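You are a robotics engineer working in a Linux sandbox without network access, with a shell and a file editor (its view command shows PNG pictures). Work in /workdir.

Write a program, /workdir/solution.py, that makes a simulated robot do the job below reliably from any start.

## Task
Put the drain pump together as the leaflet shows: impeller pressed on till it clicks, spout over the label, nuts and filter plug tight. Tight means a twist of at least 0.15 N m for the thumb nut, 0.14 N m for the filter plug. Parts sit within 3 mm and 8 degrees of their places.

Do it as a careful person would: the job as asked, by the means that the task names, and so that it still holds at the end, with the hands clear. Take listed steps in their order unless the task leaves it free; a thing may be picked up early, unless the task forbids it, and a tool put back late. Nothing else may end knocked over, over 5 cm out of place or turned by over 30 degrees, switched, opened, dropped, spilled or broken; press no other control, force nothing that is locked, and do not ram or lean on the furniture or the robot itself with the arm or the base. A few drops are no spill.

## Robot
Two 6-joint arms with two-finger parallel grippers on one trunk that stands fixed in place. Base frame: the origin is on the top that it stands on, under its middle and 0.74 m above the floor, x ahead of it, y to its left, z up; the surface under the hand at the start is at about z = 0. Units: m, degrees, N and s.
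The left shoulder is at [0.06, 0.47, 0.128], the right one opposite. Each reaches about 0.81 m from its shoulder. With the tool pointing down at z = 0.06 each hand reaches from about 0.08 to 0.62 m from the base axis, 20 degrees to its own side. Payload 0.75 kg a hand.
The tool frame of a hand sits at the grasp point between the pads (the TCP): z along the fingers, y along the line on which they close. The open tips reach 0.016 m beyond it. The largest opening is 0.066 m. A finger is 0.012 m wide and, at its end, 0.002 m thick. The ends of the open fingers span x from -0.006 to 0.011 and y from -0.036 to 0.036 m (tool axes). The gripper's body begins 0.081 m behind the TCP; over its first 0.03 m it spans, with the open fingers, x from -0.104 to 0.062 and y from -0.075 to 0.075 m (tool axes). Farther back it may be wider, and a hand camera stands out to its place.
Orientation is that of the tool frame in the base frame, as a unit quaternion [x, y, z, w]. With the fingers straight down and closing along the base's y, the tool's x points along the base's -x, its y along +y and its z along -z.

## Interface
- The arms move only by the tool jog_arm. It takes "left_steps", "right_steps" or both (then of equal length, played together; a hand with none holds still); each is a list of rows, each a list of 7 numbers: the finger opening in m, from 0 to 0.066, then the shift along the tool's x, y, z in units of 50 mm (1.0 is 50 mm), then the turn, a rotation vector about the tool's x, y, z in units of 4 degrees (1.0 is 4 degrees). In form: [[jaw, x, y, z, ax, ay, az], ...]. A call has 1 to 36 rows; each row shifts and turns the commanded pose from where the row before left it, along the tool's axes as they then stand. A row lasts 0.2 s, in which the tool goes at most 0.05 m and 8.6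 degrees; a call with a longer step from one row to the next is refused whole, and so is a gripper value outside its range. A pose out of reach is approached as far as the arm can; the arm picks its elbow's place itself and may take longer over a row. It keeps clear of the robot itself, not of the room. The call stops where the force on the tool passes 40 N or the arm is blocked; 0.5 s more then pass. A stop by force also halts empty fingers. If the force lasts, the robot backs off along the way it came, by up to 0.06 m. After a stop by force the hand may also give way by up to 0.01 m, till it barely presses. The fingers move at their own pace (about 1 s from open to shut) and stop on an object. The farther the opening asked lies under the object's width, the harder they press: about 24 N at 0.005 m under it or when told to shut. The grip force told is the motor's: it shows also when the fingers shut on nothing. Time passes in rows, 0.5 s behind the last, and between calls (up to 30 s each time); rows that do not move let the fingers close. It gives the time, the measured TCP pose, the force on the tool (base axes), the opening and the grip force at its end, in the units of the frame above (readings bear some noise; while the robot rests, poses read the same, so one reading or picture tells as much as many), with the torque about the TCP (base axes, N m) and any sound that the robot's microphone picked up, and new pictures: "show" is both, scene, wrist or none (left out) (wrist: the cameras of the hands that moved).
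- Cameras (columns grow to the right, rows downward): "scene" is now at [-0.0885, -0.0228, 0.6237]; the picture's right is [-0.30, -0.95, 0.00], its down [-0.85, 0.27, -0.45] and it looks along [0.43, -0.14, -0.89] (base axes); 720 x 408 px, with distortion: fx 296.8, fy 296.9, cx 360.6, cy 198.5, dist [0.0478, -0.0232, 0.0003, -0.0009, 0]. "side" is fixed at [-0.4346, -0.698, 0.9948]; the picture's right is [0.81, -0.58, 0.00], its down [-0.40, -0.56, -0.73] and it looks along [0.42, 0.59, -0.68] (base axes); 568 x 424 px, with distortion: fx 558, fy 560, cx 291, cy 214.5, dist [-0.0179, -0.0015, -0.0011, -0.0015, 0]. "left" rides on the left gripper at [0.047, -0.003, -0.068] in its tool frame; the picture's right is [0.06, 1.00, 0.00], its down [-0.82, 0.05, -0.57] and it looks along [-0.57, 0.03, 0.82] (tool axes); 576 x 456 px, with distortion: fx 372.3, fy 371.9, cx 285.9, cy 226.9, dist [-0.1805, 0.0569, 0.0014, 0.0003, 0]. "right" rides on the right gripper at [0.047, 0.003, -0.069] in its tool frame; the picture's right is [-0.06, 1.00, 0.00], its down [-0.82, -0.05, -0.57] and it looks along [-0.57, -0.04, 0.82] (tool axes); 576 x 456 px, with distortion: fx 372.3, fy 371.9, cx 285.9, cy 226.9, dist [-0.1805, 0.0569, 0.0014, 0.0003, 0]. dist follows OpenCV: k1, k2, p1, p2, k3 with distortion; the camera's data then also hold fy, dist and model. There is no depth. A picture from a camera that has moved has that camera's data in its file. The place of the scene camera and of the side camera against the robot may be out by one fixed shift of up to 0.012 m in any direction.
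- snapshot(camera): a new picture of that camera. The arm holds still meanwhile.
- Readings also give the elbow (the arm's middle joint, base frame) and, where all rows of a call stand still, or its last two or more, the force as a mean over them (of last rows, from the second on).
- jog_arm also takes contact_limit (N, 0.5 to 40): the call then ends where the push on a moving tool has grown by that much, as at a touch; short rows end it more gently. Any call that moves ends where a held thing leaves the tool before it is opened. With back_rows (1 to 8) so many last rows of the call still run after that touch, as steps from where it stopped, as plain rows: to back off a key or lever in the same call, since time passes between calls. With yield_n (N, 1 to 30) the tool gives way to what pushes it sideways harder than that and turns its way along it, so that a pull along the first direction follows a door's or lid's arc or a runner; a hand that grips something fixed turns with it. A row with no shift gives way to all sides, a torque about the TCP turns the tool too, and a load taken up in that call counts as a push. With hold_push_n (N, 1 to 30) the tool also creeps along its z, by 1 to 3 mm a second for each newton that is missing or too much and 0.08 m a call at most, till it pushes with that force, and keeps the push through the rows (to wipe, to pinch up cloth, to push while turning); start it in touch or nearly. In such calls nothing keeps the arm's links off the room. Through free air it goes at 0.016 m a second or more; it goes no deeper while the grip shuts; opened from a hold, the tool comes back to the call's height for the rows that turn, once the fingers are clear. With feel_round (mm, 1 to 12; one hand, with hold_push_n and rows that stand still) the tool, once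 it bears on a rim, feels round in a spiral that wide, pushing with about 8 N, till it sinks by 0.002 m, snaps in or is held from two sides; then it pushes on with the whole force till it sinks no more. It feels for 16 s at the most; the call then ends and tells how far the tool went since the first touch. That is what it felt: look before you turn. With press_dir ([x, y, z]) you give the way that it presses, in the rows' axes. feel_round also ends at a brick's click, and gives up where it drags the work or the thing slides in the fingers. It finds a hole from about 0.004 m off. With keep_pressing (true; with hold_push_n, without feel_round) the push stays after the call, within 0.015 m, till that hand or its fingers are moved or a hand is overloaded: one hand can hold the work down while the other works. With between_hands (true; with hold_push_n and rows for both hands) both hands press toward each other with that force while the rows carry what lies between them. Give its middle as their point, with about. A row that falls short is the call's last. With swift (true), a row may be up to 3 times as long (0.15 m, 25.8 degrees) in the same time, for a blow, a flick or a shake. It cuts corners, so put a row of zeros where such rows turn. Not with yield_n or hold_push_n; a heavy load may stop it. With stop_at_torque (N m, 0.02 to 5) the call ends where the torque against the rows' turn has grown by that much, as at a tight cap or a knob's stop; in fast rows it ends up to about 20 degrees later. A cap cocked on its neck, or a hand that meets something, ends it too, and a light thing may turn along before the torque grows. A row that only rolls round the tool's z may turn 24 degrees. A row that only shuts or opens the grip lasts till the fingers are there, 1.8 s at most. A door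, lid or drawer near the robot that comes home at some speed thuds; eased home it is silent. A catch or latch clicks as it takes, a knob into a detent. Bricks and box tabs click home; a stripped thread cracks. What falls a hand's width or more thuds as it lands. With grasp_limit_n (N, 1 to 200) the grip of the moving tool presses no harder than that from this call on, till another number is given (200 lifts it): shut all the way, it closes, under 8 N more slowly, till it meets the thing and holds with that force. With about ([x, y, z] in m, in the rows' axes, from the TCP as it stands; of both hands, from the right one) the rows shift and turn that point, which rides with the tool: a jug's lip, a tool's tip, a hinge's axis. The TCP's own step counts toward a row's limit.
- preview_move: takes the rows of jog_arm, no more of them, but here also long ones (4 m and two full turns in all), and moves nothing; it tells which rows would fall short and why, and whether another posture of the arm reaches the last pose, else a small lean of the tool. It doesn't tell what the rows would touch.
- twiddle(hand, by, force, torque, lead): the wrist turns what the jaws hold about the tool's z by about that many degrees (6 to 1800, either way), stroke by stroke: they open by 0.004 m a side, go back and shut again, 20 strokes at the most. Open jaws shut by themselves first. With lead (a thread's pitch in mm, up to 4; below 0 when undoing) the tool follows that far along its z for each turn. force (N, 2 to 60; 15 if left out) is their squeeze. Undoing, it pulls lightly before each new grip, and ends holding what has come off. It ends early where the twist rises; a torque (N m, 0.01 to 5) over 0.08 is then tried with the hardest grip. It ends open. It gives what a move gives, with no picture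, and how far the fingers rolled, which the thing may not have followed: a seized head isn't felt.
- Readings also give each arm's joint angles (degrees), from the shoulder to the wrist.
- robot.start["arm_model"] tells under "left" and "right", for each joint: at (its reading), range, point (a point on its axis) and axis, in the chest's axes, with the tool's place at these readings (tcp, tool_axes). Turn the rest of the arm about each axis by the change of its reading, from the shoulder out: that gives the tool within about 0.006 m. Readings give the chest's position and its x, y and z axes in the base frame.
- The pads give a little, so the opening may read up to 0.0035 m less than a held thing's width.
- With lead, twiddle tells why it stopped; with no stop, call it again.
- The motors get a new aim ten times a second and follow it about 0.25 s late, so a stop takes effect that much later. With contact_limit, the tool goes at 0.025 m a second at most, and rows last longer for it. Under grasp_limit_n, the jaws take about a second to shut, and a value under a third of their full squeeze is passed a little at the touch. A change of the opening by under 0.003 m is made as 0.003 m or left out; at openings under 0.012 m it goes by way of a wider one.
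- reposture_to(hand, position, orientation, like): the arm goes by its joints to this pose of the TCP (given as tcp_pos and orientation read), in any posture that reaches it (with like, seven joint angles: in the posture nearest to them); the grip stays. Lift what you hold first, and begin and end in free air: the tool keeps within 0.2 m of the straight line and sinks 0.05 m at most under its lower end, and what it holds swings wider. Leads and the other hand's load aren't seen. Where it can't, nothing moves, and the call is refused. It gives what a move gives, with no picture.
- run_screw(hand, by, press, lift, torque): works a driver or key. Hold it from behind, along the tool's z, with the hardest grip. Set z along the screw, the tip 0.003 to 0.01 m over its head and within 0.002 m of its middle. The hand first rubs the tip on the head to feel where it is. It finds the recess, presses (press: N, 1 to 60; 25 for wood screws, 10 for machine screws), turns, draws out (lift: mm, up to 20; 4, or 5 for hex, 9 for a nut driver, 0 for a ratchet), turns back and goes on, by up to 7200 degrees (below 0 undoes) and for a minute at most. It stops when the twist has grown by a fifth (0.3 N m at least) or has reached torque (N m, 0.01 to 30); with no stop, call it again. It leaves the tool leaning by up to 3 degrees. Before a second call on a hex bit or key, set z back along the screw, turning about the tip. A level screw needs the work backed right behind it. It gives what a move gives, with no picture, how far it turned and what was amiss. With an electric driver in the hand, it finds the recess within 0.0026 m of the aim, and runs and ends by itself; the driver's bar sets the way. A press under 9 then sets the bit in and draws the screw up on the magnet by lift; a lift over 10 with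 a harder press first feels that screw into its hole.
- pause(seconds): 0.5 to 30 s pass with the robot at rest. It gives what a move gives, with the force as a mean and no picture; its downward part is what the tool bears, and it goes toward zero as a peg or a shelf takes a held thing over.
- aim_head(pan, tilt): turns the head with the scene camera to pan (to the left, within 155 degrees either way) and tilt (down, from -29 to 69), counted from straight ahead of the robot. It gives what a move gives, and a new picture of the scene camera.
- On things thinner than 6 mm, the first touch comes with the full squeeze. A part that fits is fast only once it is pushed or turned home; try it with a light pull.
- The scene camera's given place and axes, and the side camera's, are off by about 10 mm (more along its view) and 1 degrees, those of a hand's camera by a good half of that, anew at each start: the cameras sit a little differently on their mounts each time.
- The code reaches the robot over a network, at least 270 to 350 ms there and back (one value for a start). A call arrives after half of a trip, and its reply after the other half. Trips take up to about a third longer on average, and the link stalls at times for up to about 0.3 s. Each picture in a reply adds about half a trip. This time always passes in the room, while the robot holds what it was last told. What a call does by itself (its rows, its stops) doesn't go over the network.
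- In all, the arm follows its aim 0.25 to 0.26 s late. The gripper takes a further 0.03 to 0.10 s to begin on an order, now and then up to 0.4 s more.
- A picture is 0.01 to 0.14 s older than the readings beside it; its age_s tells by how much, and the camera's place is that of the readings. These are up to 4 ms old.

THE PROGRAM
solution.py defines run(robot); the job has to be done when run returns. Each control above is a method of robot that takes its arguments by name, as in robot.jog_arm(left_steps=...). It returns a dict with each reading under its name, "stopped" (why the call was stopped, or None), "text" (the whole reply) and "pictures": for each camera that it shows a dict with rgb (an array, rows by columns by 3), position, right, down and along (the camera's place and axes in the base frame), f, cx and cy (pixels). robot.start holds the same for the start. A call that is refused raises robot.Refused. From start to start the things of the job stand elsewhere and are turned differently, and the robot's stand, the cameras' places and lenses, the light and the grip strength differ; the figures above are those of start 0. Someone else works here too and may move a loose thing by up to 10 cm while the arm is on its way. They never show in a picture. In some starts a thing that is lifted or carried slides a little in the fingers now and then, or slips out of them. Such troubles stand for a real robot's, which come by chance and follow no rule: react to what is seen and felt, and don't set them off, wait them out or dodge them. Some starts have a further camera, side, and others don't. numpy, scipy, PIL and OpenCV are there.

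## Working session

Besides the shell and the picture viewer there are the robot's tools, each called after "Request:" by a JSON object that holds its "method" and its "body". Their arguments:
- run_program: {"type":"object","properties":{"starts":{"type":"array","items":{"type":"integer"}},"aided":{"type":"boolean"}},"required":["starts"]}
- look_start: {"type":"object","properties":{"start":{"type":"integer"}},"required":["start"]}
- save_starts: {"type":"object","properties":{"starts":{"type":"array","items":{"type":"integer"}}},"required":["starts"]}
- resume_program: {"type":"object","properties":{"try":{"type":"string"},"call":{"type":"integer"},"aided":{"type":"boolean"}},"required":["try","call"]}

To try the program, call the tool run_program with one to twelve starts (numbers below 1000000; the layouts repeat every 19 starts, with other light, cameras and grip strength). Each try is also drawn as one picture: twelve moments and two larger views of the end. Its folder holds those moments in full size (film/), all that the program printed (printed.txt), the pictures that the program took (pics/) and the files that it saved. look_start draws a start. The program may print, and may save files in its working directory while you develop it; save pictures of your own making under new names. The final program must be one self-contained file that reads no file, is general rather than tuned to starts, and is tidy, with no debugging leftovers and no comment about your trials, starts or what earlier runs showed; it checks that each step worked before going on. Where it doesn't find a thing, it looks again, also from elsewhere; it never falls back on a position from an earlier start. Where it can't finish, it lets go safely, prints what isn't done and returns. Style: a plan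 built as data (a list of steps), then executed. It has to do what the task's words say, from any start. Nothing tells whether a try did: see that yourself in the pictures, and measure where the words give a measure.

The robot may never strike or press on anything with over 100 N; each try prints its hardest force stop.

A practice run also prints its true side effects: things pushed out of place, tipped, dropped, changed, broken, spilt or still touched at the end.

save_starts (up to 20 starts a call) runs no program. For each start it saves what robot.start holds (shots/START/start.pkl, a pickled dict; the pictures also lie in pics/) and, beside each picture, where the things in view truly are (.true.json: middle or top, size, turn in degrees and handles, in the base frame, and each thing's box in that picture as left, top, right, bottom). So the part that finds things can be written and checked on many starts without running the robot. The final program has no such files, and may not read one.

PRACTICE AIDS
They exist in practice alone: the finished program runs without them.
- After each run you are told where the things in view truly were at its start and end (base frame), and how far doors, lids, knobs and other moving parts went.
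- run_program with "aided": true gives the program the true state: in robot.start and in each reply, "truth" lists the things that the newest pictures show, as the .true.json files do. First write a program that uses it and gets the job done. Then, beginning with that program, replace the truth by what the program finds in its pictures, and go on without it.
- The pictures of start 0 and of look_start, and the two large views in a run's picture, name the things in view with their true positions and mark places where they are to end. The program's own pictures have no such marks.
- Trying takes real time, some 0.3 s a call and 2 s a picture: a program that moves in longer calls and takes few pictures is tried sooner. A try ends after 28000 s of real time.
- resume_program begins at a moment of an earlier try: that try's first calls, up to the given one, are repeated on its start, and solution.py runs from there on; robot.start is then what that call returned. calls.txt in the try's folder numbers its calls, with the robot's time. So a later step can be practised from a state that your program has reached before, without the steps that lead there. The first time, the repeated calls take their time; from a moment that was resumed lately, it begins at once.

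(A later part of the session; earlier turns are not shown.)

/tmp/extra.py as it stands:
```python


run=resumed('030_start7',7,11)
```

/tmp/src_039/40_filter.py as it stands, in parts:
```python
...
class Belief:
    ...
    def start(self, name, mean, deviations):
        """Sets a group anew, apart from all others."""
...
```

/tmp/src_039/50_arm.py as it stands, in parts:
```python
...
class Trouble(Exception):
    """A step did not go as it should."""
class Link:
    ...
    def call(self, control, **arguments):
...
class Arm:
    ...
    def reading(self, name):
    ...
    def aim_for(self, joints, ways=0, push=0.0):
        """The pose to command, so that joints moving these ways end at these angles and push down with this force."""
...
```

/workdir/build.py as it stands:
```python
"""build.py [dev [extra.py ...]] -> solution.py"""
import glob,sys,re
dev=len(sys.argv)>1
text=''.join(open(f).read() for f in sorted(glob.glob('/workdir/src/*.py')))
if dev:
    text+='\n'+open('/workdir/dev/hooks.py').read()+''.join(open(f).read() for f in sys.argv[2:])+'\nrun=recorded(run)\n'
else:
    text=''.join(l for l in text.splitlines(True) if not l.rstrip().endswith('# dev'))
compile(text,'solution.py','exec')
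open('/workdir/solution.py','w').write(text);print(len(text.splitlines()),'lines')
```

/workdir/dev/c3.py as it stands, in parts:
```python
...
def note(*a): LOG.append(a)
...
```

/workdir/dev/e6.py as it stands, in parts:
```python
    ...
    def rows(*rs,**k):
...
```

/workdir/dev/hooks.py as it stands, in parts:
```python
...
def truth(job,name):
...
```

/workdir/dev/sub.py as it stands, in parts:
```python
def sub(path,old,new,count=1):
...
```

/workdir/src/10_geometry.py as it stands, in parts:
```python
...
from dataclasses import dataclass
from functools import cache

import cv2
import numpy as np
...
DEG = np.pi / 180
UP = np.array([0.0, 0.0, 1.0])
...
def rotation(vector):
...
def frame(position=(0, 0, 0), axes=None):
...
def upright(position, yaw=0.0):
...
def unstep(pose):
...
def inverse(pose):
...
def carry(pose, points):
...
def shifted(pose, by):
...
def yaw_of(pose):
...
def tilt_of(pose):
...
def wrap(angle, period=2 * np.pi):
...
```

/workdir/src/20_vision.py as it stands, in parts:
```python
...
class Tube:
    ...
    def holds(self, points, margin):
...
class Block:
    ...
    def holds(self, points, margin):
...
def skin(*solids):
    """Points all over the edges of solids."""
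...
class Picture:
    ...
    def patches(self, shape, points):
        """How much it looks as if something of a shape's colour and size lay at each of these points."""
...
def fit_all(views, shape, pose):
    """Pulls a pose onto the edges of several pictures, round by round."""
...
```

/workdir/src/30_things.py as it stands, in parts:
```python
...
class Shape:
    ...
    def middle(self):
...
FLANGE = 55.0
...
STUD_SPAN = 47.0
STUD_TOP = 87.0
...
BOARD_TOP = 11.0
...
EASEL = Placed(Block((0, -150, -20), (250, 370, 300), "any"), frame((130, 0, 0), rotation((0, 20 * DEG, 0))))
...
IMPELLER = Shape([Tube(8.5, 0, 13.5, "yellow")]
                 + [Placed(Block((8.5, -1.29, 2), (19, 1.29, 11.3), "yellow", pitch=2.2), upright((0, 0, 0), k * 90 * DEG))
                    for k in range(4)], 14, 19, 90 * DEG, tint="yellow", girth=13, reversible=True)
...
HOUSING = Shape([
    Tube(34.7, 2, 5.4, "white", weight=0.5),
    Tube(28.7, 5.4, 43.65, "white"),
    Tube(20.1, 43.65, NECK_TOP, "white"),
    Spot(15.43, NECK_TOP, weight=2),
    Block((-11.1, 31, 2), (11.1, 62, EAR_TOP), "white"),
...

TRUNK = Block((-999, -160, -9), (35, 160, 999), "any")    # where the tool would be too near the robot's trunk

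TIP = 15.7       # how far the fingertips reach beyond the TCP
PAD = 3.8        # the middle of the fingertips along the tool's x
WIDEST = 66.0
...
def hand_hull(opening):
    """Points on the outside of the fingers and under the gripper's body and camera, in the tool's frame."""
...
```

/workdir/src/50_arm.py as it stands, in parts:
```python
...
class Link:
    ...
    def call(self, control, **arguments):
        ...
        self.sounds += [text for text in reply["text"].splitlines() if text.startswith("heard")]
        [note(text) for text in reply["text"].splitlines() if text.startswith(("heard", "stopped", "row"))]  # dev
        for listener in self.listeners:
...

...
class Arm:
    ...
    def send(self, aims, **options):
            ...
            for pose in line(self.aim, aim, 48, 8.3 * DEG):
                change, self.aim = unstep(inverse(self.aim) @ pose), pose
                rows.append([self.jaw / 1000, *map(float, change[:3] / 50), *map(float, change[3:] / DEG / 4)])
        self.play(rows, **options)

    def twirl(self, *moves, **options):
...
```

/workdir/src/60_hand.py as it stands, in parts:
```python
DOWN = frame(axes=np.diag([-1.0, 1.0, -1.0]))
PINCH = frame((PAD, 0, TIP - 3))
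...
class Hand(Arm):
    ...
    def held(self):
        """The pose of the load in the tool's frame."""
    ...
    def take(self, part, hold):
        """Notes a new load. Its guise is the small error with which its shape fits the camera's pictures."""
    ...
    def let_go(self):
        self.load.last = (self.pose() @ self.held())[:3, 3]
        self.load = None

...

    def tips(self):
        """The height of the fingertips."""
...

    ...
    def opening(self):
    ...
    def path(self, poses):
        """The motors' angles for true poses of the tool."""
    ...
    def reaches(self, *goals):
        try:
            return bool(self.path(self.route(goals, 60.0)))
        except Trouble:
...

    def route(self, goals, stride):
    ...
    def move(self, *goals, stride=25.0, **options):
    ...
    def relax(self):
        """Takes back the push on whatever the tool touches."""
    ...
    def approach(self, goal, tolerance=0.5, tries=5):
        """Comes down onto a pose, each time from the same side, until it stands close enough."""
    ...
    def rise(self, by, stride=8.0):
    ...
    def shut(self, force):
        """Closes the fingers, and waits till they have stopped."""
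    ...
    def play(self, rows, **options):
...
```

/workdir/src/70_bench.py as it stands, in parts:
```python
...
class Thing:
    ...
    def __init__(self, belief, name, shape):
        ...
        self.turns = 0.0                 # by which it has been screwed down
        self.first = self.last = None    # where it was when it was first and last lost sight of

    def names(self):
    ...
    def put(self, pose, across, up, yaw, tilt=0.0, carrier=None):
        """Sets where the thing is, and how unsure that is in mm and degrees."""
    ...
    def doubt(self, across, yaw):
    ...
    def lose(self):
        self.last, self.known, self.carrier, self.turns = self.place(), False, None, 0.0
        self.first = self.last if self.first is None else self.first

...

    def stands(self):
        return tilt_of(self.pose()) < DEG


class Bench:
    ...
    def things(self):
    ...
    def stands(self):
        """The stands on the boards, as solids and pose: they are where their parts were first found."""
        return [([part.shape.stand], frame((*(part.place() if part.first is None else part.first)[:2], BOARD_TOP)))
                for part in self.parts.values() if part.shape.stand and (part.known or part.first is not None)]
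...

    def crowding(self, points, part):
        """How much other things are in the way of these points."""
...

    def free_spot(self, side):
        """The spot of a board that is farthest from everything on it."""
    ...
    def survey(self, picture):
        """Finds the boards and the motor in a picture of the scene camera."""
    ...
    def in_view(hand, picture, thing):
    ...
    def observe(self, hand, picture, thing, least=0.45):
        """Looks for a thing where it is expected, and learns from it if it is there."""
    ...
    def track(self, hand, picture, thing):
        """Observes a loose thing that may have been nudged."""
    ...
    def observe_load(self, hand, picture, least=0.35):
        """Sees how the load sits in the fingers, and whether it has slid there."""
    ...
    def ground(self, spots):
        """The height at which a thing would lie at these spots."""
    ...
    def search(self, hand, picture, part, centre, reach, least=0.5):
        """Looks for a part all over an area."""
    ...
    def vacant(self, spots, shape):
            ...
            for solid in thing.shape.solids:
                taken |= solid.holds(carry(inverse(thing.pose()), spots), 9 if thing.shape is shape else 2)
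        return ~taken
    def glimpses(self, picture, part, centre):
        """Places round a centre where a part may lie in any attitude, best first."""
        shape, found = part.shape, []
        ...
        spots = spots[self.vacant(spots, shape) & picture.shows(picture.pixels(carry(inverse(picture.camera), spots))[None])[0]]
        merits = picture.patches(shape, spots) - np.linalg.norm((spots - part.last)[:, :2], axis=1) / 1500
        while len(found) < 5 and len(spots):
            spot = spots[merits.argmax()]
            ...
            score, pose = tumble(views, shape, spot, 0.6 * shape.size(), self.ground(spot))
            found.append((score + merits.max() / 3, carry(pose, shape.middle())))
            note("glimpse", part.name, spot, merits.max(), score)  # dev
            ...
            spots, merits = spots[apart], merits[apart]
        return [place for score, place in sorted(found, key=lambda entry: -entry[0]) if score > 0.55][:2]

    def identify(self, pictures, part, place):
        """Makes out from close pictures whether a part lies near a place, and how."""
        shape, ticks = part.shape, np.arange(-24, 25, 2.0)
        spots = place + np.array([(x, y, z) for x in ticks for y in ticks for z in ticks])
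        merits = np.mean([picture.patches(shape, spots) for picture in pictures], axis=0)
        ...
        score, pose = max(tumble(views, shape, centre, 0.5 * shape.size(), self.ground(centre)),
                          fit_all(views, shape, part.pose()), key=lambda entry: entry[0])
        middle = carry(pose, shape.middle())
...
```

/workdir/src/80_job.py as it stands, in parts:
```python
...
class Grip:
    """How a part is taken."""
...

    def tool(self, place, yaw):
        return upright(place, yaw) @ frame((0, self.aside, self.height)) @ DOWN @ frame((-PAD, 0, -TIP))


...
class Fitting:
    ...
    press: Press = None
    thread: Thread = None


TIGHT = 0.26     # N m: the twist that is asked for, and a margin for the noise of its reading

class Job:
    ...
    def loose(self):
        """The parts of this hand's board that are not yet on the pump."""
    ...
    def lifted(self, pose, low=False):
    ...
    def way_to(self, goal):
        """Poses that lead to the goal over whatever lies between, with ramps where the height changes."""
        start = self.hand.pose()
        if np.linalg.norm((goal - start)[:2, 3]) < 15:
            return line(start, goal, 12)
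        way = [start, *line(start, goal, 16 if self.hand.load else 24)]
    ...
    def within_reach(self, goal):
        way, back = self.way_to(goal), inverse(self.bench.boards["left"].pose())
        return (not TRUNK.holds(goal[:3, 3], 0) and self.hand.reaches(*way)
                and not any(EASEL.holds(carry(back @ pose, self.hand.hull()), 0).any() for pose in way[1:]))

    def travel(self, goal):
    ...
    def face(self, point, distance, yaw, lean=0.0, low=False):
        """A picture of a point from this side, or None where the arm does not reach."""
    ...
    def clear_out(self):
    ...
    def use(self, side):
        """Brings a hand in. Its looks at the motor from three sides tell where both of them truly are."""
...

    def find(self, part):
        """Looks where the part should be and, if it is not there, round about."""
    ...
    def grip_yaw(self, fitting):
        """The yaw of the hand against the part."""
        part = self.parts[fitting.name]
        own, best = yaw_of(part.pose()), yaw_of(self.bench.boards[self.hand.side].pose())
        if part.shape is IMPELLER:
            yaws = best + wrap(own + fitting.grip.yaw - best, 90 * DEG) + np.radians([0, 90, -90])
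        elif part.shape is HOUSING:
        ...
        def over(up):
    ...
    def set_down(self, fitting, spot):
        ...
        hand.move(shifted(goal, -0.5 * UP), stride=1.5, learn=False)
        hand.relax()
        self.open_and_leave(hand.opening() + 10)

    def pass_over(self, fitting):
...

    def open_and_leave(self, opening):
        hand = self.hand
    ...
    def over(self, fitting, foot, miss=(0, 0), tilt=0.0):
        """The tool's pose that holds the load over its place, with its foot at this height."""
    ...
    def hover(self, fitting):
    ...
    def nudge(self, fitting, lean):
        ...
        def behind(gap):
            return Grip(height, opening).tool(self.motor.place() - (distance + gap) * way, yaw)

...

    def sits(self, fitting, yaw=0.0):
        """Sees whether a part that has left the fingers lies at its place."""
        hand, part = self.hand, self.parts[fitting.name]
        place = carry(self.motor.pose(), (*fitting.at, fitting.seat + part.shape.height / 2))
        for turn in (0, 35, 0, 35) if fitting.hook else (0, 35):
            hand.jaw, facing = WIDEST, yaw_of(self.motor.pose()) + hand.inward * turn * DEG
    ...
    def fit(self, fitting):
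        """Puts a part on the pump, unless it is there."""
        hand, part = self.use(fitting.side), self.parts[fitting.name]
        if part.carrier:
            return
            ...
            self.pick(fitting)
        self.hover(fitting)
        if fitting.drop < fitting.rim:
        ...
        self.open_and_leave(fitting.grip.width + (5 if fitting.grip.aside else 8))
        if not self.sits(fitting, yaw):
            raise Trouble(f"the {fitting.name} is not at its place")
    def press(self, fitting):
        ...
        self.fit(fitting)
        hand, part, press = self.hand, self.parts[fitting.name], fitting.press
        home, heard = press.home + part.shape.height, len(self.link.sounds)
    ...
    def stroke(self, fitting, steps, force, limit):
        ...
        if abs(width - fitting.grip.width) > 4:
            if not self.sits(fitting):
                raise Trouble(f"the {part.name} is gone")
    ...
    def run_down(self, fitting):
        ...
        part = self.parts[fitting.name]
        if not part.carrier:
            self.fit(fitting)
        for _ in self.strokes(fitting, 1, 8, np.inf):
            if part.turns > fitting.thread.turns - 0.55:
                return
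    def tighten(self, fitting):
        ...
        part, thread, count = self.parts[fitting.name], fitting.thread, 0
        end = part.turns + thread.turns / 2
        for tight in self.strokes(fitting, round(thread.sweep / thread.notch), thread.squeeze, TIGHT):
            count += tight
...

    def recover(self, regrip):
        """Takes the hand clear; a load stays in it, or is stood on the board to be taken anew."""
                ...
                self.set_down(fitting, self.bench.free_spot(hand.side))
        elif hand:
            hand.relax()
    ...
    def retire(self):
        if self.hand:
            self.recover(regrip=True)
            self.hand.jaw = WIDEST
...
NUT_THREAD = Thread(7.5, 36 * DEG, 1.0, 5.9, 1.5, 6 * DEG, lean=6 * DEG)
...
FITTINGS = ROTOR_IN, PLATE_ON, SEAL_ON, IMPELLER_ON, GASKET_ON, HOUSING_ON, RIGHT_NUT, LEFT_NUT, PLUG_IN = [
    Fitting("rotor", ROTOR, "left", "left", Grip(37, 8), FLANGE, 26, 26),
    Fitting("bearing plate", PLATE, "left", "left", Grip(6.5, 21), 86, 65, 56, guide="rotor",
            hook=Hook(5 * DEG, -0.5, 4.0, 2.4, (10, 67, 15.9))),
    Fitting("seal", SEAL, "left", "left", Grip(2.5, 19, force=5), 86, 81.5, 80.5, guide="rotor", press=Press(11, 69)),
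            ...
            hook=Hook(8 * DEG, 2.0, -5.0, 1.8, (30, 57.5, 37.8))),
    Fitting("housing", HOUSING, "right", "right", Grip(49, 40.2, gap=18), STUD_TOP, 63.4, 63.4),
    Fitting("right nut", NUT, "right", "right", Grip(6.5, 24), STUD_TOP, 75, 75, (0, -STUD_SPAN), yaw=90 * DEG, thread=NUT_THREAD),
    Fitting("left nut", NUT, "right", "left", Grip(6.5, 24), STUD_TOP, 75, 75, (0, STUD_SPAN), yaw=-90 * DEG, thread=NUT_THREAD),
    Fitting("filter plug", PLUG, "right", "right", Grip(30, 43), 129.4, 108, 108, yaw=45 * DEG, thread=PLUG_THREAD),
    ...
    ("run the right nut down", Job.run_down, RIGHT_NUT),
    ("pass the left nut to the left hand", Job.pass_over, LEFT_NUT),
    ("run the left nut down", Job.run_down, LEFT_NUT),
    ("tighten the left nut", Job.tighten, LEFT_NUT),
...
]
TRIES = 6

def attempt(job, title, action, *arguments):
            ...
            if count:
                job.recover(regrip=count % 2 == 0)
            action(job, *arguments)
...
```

```bash
cd /workdir && cat > /tmp/ed.py <<'EOF'
exec(open('/workdir/dev/sub.py').read())
V='/workdir/src/20_vision.py';T='/workdir/src/30_things.py';B='/workdir/src/70_bench.py';H='/workdir/src/60_hand.py';A='/workdir/src/50_arm.py';J='/workdir/src/80_job.py'
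def cut(path,a,b,new):
    s=open(path).read();assert s.count(a)==1,(a,s.count(a));i=s.index(a);j=s.index(b,i);open(path,'w').write(s[:i]+new+s[j:])
sub(T,"# where the tool would be too near the robot's trunk","# the room of the robot's trunk")
# ---- arm
sub(A,'''                change, self.aim = unstep(inverse(self.aim) @ pose), pose
                rows.append([self.jaw / 1000, *map(float, change[:3] / 50), *map(float, change[3:] / DEG / 4)])
        self.play(rows, **options)
''','''                rows.append(self.row(self.aim, pose))
                self.aim = pose
        self.play(rows, **options)

    def row(self, start, goal):
        change = unstep(inverse(start) @ goal)
        return [self.jaw / 1000, *map(float, change[:3] / 50), *map(float, change[3:] / DEG / 4)]

    def can_follow(self, path):
        """Asks the robot, which also keeps clear of itself."""
        aims = [self.aim] + [self.aim_for(joints) for joints in path[::-len(path) // 12][::-1]]
        reply = self.link.call("preview_move", **{f"{self.side}_steps": list(map(self.row, aims, aims[1:]))})
        return "every row is in reach" in reply["text"]
''')
sub(A,'''startswith(("heard", "stopped", "row"))]''','''startswith(("heard", "stopped", "row")) and control != "preview_move"]''')
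# ---- hand
sub(H,"return bool(self.path(self.route(goals, 60.0)))","return self.can_follow(self.path(self.route(goals, 60.0)))")
sub(H,"self.load.last = (self.pose() @ self.held())[:3, 3]","self.load.last = self.pose() @ self.held()")
sub(H,'''    def tips(self):''','''    def lowest(self):
        """The height of the load's lowest point."""
        return carry(self.pose() @ self.held(), skin(*self.load.shape.solids))[:, 2].min()

    def tips(self):''')
# ---- bench
sub(B,'''        self.first = self.last = None    # where it was when it was first and last lost sight of
''','''        self.first = self.last = None    # its poses when it was first and last lost sight of
        self.upset = False               # whether it may have fallen over
''')
sub(B,"self.last, self.known, self.carrier, self.turns = self.place(), False, None, 0.0","self.last, self.known, self.carrier, self.turns = self.pose(), False, None, 0.0")
sub(B,'''    def stands(self):
        return tilt_of(self.pose()) < DEG
''','''    def latest(self):
        """Its pose as last known; None if it has never been seen."""
        return self.pose() if self.known else self.last

    def stands(self):
        return tilt_of(self.pose()) < DEG
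''')
sub(B,"frame((*(part.place() if part.first is None else part.first)[:2], BOARD_TOP)))","frame((*(part.pose() if part.first is None else part.first)[:2, 3], BOARD_TOP)))")
cut(B,"    def crowding(self, points, part):","    def free_spot",'''    def crowding(self, tool, opening):
        """How much the ground and the things are in the way of the hand. A stand right below it does not count."""
        hull = hand_hull(opening)
        points, pinch = carry(tool, hull), (tool @ PINCH)[:2, 3]
        others = [(thing.shape.solids, thing.pose()) for thing in self.things()]
        others += [(solids, pose) for solids, pose in self.stands() if np.linalg.norm(pose[:2, 3] - pinch) > solids[0].radius]
        room = points[:, 2] - self.ground(points) - 0.04 * np.linalg.norm(hull, axis=1)
        return 6 * max(1 - room.min(), 0) + sum(
            weight * solid.holds(carry(inverse(pose), points), margin).any()
            for solids, pose in others for solid in solids for margin, weight in ((0, 9), (2, 3), (5, 1)))

''')
sub(B,"9 if thing.shape is shape else 2)","9 if thing.shape is shape else -4.5)")
sub(B,'''        """Places round a centre where a part may lie in any attitude, best first."""''','''        """Poses round a centre at which a part may lie, in any attitude; the best come first."""''')
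sub(B,'''        merits = picture.patches(shape, spots) - np.linalg.norm((spots - part.last)[:, :2], axis=1) / 1500
''','''        near = centre if part.last is None else part.last[:3, 3]
        merits = picture.patches(shape, spots) - np.linalg.norm((spots - near)[:, :2], axis=1) / 1500
''')
sub(B,"found.append((score + merits.max() / 3, carry(pose, shape.middle())))","found.append((score + merits.max() / 3, pose))")
sub(B,"return [place for score, place in sorted(found","return [pose for score, pose in sorted(found")
sub(B,'''    def identify(self, pictures, part, place):
        """Makes out from close pictures whether a part lies near a place, and how."""
        shape, ticks = part.shape, np.arange(-24, 25, 2.0)
''','''    def identify(self, pictures, part, guess):
        """Makes out from close pictures whether a part lies near a guessed pose, and how."""
        shape, ticks = part.shape, np.arange(-24, 25, 2.0)
        place = carry(guess, shape.middle())
''')
sub(B,"fit_all(views, shape, part.pose())","fit_all(views, shape, guess)")
# ---- job
sub(J,'''    def tool(self, place, yaw):
        return upright(place, yaw) @ frame((0, self.aside, self.height)) @ DOWN @ frame((-PAD, 0, -TIP))
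''','''    def tool(self, yaw, pitch=0.0, deeper=0.0):
        """The tool's pose in the part's frame. It pitches about the point that the fingers pinch."""
        pinch = frame((0, self.aside, self.height + TIP - PINCH[2, 3]), rotation((0, pitch, 0)))
        return upright((0, 0, 0), yaw) @ pinch @ DOWN @ frame((0, 0, deeper)) @ inverse(PINCH)


@dataclass
class Stance:
    """A pose in which the hand may take a part or lay it down."""
    tool: np.ndarray
    opening: float
    cost: float
    grip: Grip = None
''')
sub(J,'''    thread: Thread = None

''','''    thread: Thread = None
    rescue: Grip = None       # by which it is stood up, where that differs from its grip

''')
sub(J,'''        if np.linalg.norm((goal - start)[:2, 3]) < 15:
''','''        if np.linalg.norm((goal - start)[:2, 3]) < 15 and np.abs((goal - start)[:3, :3]).max() < 0.2:
''')
sub(J,'''        return (not TRUNK.holds(goal[:3, 3], 0) and self.hand.reaches(*way)
                and not any(EASEL.holds(carry(back @ pose, self.hand.hull()), 0).any() for pose in way[1:]))
''','''        inside = [EASEL.holds(carry(back @ pose, self.hand.hull()), 0).sum() for pose in way]
        return max(inside) <= 2 * inside[0] and not inside[-1] and self.hand.reaches(*way)

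    def easiest(self, stances):
        """The stance within reach that costs least and leaves the hand the most room; None if there is none."""
        ranked = sorted(stances, key=lambda stance: stance.cost + self.bench.crowding(stance.tool, stance.opening))
        best = next((stance for stance in ranked[:150] if self.within_reach(stance.tool)), None)
        best and note("stance", [s is best for s in ranked].index(True), "of", len(ranked), "cost", best.cost, "crowding", self.bench.crowding(best.tool, best.opening), "at", best.tool[:3, 3], "z", best.tool[:3, 2], "x", best.tool[:3, 0])  # dev
        return best
''')
cut(J,"    def find(self, part):","    def open_and_leave",'''    def views(self, part):
        """Places at which to look for a part, each with the side to look from."""
        motor, board = self.motor.place(), self.bench.boards[self.hand.side].place()
        views = [(part.latest()[:3, 3], yaw) for yaw in (60, -20) if part.last is not None]
        views += [(board, 0), (board, 50), (motor, 60)]
        views += [(place + (x, y, 0), 30) for place in (motor, board) for x, y in ((130, 0), (-110, 0), (0, 130), (0, -130))]
        return [(np.array([*place[:2], self.bench.ground(place)]), yaw) for place, yaw in views]

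    def find(self, part):
        """Looks where the part should be and, if it is not there, round about. Tells whether it is found."""
        hand, bench = self.hand, self.bench
        board, others = bench.boards[hand.side], [other for other in self.loose() if other is not part]
        hand.jaw = WIDEST
        for centre, yaw in self.views(part):
            picture = self.face(centre, 270, yaw, 15)
            if picture is None:
                continue
            near = [anchor for anchor in (board, self.motor) if np.linalg.norm((anchor.place() - centre)[:2]) < 140]
            for anchor in near:
                bench.track(hand, picture, anchor)
            for other in (part, *others):
                if other.known and (other is part or bench.in_view(hand, picture, other)) and not bench.track(hand, picture, other):
                    other.lose()
            doubtful = part.upset and not part.known
            for other in (part, *others) if board in near else (part,):
                if not other.known:
                    bench.search(hand, picture, other, centre, 140)
            if part.known and (not doubtful or self.examine(part, part.pose())):
                return True
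            if part.upset and any(self.examine(part, guess) for guess in bench.glimpses(picture, part, centre)):
                return True
        return False

    def examine(self, part, guess):
        """Looks closely from three sides whether a part lies near a guessed pose."""
        place, pictures = carry(guess, part.shape.middle()), []
        part.put(guess, 5, 5, 10)
        try:
            for yaw in (0, 120, 60, -60, 180):
                if len(pictures) < 3:
                    pictures += filter(None, [self.face(place, 120 + 2 * part.shape.radius, yaw, low=True)])
        finally:
            part.known = False
        return len(pictures) > 1 and self.bench.identify(pictures, part, guess)

    def proper_stances(self, fitting):
        """The ways to take a standing part as it is to be put on."""
        part, grip = self.parts[fitting.name], fitting.grip
        own, best = yaw_of(part.pose()), yaw_of(self.bench.boards[self.hand.side].pose())
        if part.shape is IMPELLER:
            yaws = best + wrap(own + grip.yaw - best, 90 * DEG) + np.radians([0, 90, -90])
        elif part.shape is HOUSING:
            yaws, best = own + np.radians(np.arange(-60, 181, 20)), own
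        else:
            yaws = best + np.radians(np.arange(-105, 106, 15))
        return [Stance(part.pose() @ grip.tool(yaw - own), grip.opening(), abs(wrap(yaw - best)), grip)
                for yaw in yaws if part.stands()]

    def rescue_stances(self, fitting):
        """The ways to take a part as it lies. The less the hand is pitched against it, the better it stands it up."""
        pose, grip, stances = self.parts[fitting.name].pose(), fitting.rescue or copy(fitting.grip), []
        level = np.arctan2(pose[2, 1], pose[2, 0])
        for yaw, pitch, deeper in product(range(0, 360, 20), range(-180, 180, 9), (3, 0, -3)):
            tool = pose @ grip.tool(level + yaw * DEG, pitch * DEG, deeper)
            if -tool[2, 2] > np.cos(48 * DEG):
                cost = 12 + abs(pitch) / 10 + 8 * abs(tool[2, 1]) - 2 * tool[2, 0] - deeper / 2
                stances.append(Stance(tool, grip.opening(), cost, grip))
        return stances

    def get_at(self, fitting):
        """Brings in a hand that reaches a part, and gives its stance there."""
        part = self.parts[fitting.name]
        y = (self.bench.boards[fitting.board].pose() if part.latest() is None else part.latest())[1, 3]
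        for side in sorted(self.hands, key=lambda side: (self.hands[side].inward * y > 60, side != fitting.side)):
            self.use(side)
            stance = self.find(part) and self.easiest(self.proper_stances(fitting) + self.rescue_stances(fitting))
            if stance:
                return stance
            part.upset = True
        raise Trouble(f"the {part.name} is out of {'reach' if part.known else 'sight'}")

    def grasp(self, part, stance):
        hand, grip, tool = self.hand, stance.grip, inverse(part.pose()) @ stance.tool
        anchor = min((self.motor, self.bench.boards[hand.side]), key=lambda thing: np.linalg.norm(thing.place() - part.place()))
        clear = TIP - carry(inverse(tool), skin(*part.shape.solids))[:, 2].min()
        note("pick", part.name, part.place(), "tilt", tilt_of(part.pose()) / DEG, truth(self, part.name))  # dev

        def before(gap):
            return part.pose() @ tool @ frame((0, 0, -gap))

        def look():
            picture, place = hand.picture(), part.place()
            anchor.doubt(0.3, 0.2)
            self.bench.observe(hand, picture, anchor)
            if not self.bench.track(hand, picture, part):
                part.lose()
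            if not part.known or np.linalg.norm((part.place() - place)[:2]) > 8:
                raise Trouble(f"the {part.name} is not where it was")

        hand.jaw = stance.opening
        self.travel(before(clear + 45))
        look()
        hand.move(before(clear + 8), stride=12)
        look()
        part.upset = True
        hand.approach(before(3), 1.0)
        look()
        hand.approach(before(0), 0.8)
        hand.shut(grip.force)
        hold = inverse(hand.pose()) @ part.pose()
        note("grip", hand.opening(), hand.reading("gripper_force"), hold[:3, 3])  # dev
        if abs(hand.opening() - grip.width) > 4.5:
            part.lose()
            raise Trouble(f"the fingers have not closed on the {part.name}")
        hold[1, 3] -= carry(hold, grip.height * UP)[1] + grip.aside
        hand.take(part, hold)
        self.bench.observe_load(hand, hand.picture())
        hand.rise(32, stride=5)
        self.bench.observe_load(hand, hand.picture())

    def set_down(self, spot):
        """Lays the load down, as nearly upright as the hand can turn it."""
        hand, part, floor, stances = self.hand, self.hand.load, self.bench.ground(spot), []
        for yaw, lean in product(range(-180, 180, 30), range(-56, 57, 4)):
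            tool = upright((0, 0, 0), yaw * DEG) @ frame(axes=rotation((0, lean * DEG, 0))) @ DOWN
            load = tool @ hand.held()
            shift = (*(spot - carry(load, part.shape.middle()))[:2], floor - carry(load, skin(*part.shape.solids))[:, 2].min())
            stances.append(Stance(shifted(tool, shift), round(hand.opening()) + 10, tilt_of(load) / (8 * DEG) + abs(yaw) / 120))
        stance = self.easiest(stances)
        if not stance:
            raise Trouble(f"there is no room to lay the {part.name} down")
        self.travel(shifted(stance.tool, 14 * UP))
        self.bench.observe_load(hand, hand.picture())
        hand.rise(floor - hand.lowest() - 0.5, stride=1.5)
        hand.relax()
        self.open_and_leave(stance.opening)
        note("set down", part.name, part.last[:3, 3], "tilt", tilt_of(part.last) / DEG)  # dev
        if tilt_of(part.last) < 20 * DEG:
            part.put(upright((*part.last[:2, 3], floor), yaw_of(part.last)), 2, 1, 4 if part.shape.period else 0.1)

    def pick(self, fitting):
        """Gets a part into the hand that puts it on. One that has fallen over is stood up first. One that only the
        other hand reaches is handed on by way of the table, before or behind the motor."""
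        for _ in range(6):
            stance = self.get_at(fitting)
            self.grasp(self.parts[fitting.name], stance)
            if stance.grip is not fitting.grip:
                self.set_down(self.bench.free_spot(self.hand.side))
            elif self.hand.side != fitting.side:
                x = self.motor.place()[0]
                self.set_down(np.array([x + np.copysign(108, 215 - x), 0, 0]))
            else:
                return
        raise Trouble(f"the {fitting.name} does not stand up")

''')
sub(J,"return Grip(height, opening).tool(self.motor.place() - (distance + gap) * way, yaw)","return shifted(Grip(height, opening).tool(yaw), self.motor.place() - (distance + gap) * way)")
sub(J,'''    def sits(self, fitting, yaw=0.0):
        """Sees whether a part that has left the fingers lies at its place."""
        hand, part = self.hand, self.parts[fitting.name]
        place = carry(self.motor.pose(), (*fitting.at, fitting.seat + part.shape.height / 2))
''','''    def sits(self, fitting):
        """Sees whether a part that has left the fingers lies at its place."""
        hand, part = self.use(fitting.side), self.parts[fitting.name]
        place = carry(self.motor.pose(), (*fitting.at, fitting.seat + part.shape.height / 2))
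        yaw = 0.0 if part.shape is HOUSING else yaw_of(inverse(self.motor.pose()) @ part.latest())
''')
cut(J,'''        hand, part = self.use(fitting.side), self.parts[fitting.name]
        if part.carrier:''',"        self.hover(fitting)",'''        part, place = self.parts[fitting.name], carry(self.motor.pose(), (*fitting.at, 0))
        near = part.latest() is not None and np.linalg.norm(part.latest()[:2, 3] - place[:2]) < 10
        if part.carrier or near and self.sits(fitting):
            return
        self.pick(fitting)
''')
sub(J,'''            hand.relax()
        yaw = yaw_of(inverse(self.motor.pose()) @ hand.pose() @ hand.held())
''','''            self.hand.relax()
''')
sub(J,"if not self.sits(fitting, yaw):","if not self.sits(fitting):")
sub(J,"hand, part, press = self.hand, self.parts[fitting.name], fitting.press","hand, part, press = self.use(fitting.side), self.parts[fitting.name], fitting.press")
sub(J,'''        part = self.parts[fitting.name]
        if not part.carrier:
            self.fit(fitting)
        for _ in''','''        part = self.parts[fitting.name]
        self.fit(fitting)
        for _ in''')
sub(J,'''        end = part.turns + thread.turns / 2
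''','''        if not part.carrier:
            self.run_down(fitting)
        end = part.turns + thread.turns / 2
''')
cut(J,"    def recover(self, regrip):","        elif hand:",'''    def recover(self):
        """Takes the hand clear; a load is laid on the board, to be taken anew."""
        hand = self.hand
        if hand and hand.load:
            self.clear_out()
            self.set_down(self.bench.free_spot(hand.side))
''')
sub(J,"self.recover(regrip=True)","self.recover()")
sub(J,"job.recover(regrip=count % 2 == 0)","job.recover()")
sub(J,"TRIES = 6","TRIES = 8")
sub(J,'''    ("pass the left nut to the left hand", Job.pass_over, LEFT_NUT),
''','')
sub(J,"Grip(37, 8), FLANGE, 26, 26),","Grip(37, 8), FLANGE, 26, 26, rescue=Grip(14, 19.7)),")
sub(J,"(10, 67, 15.9))),","(10, 67, 15.9)), rescue=Grip(-1, 43)),")
sub(J,"Grip(49, 40.2, gap=18), STUD_TOP, 63.4, 63.4),","Grip(49, 40.2, gap=18), STUD_TOP, 63.4, 63.4, rescue=Grip(54, 40.2)),")
sub(J,'''Grip(6.5, 24), STUD_TOP, 75, 75, (0, -STUD_SPAN), yaw=90 * DEG, thread=NUT_THREAD),''','''Grip(4, 24), STUD_TOP, 75, 75, (0, -STUD_SPAN), yaw=90 * DEG,
            thread=NUT_THREAD, rescue=Grip(7, 24)),''')
sub(J,'''Grip(6.5, 24), STUD_TOP, 75, 75, (0, STUD_SPAN), yaw=-90 * DEG, thread=NUT_THREAD),''','''Grip(4, 24), STUD_TOP, 75, 75, (0, STUD_SPAN), yaw=-90 * DEG,
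            thread=NUT_THREAD, rescue=Grip(7, 24)),''')
sub('/workdir/src/10_geometry.py',"from functools import cache\n","from functools import cache\nfrom itertools import product\n")
EOF
python3 /tmp/ed.py && python3 build.py dev && grep -n "\.last\|\.first" src/*.py | cut -c1-170; python3 - <<'EOF'
import pickle,glob
for r in glob.glob('/workdir/runs/040_start2[01]/rec.pkl')+glob.glob('/workdir/runs/039_start2*/rec.pkl'):
    for n,k,x in pickle.load(open(r,'rb'))[1]:
        if n=='preview_move': print(x if isinstance(x,str) else (list(x),x['text'][:400]));break
EOF
```

```text
2115 lines
src/60_hand.py:50:        self.load.last = self.pose() @ self.held()
src/70_bench.py:15:        self.first = self.last = None    # its poses when it was first and last lost sight of
src/70_bench.py:30:        self.last, self.known, self.carrier, self.turns = self.pose(), False, None, 0.0
src/70_bench.py:31:        self.first = self.last if self.first is None else self.first
src/70_bench.py:47:        return self.pose() if self.known else self.last
src/70_bench.py:67:        return [([part.shape.stand], frame((*(part.pose() if part.first is None else part.first)[:2, 3], BOARD_TOP)))
src/70_bench.py:68:                for part in self.parts.values() if part.shape.stand and (part.known or part.first is not None)]
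src/70_bench.py:263:        near = centre if part.last is None else part.last[:3, 3]
src/80_job.py:208:        views = [(part.latest()[:3, 3], yaw) for yaw in (60, -20) if part.last is not None]
src/80_job.py:341:        note("set down", part.name, part.last[:3, 3], "tilt", tilt_of(part.last) / DEG)  # dev
src/80_job.py:342:        if tilt_of(part.last) < 20 * DEG:
src/80_job.py:343:            part.put(upright((*part.last[:2, 3], floor), yaw_of(part.last)), 2, 1, 4 if part.shape.period else 0.1)
```

```bash
cd /workdir && cat > dev/e14.py <<'EOF'

def tr(job,name):
    key={'seal':'shaft seal','gasket':'gasket ring','housing':'pump housing'}.get(name,name.replace('left ','thumb ').replace('right ','thumb '))
    return [((1000*np.array(t['centre'])).round().tolist(),t['tilt']) for t in job.link.reply.get('truth',[]) if t['name']==key]
def drop(job,f,rng):
    job.pick(f);h=job.hand
    goal=job.lifted(job.over(f,f.rim));way=job.way_to(goal);p=way[int(rng.uniform(0.3,0.85)*len(way))]
    for _ in range(20):
        q=frame(p[:3,3],rotation(UP*rng.uniform(-1,1))@DOWN[:3,:3]@rotation((0,rng.uniform(-50,50)*DEG,0)))
        q=job.lifted(shifted(q,max(rng.uniform(70,125)-q[2,3],0)*UP))
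        if job.within_reach(q): break
    job.travel(q);h.let_go();h.grip(66);job.link.call('pause',seconds=2);job.link.call('snapshot',camera='scene')
    note('DROP',f.name,'from',q[:3,3],tr(job,f.name))
def exp(robot):
    job=Job(robot,FITTINGS);job.survey();rng=np.random.default_rng(int(robot.start['left_tcp_pos'][0]*1e4)+SEED)
    for f in CHOICE(rng):
        if not attempt(job,'drop',drop,f,rng): break
        t0=time.time();job.recover()
        ok=attempt(job,'pick',Job.pick,f)
        job.link.call('snapshot',camera=job.hand.side)
        note('RESULT',f.name,ok,tr(job,f.name),'%.0f s'%(time.time()-t0))
        if not ok: break
        attempt(job,'put',Job.recover)
run=exp
SEED=0
def CHOICE(rng): return [RIGHT_NUT,[PLUG_IN,PLUG_IN,LEFT_NUT,HOUSING_ON][rng.integers(4)],[ROTOR_IN,PLATE_ON,SEAL_ON,IMPELLER_ON,GASKET_ON][rng.integers(5)]]
EOF
python3 build.py dev dev/e14.py
```

```text
2141 lines
```

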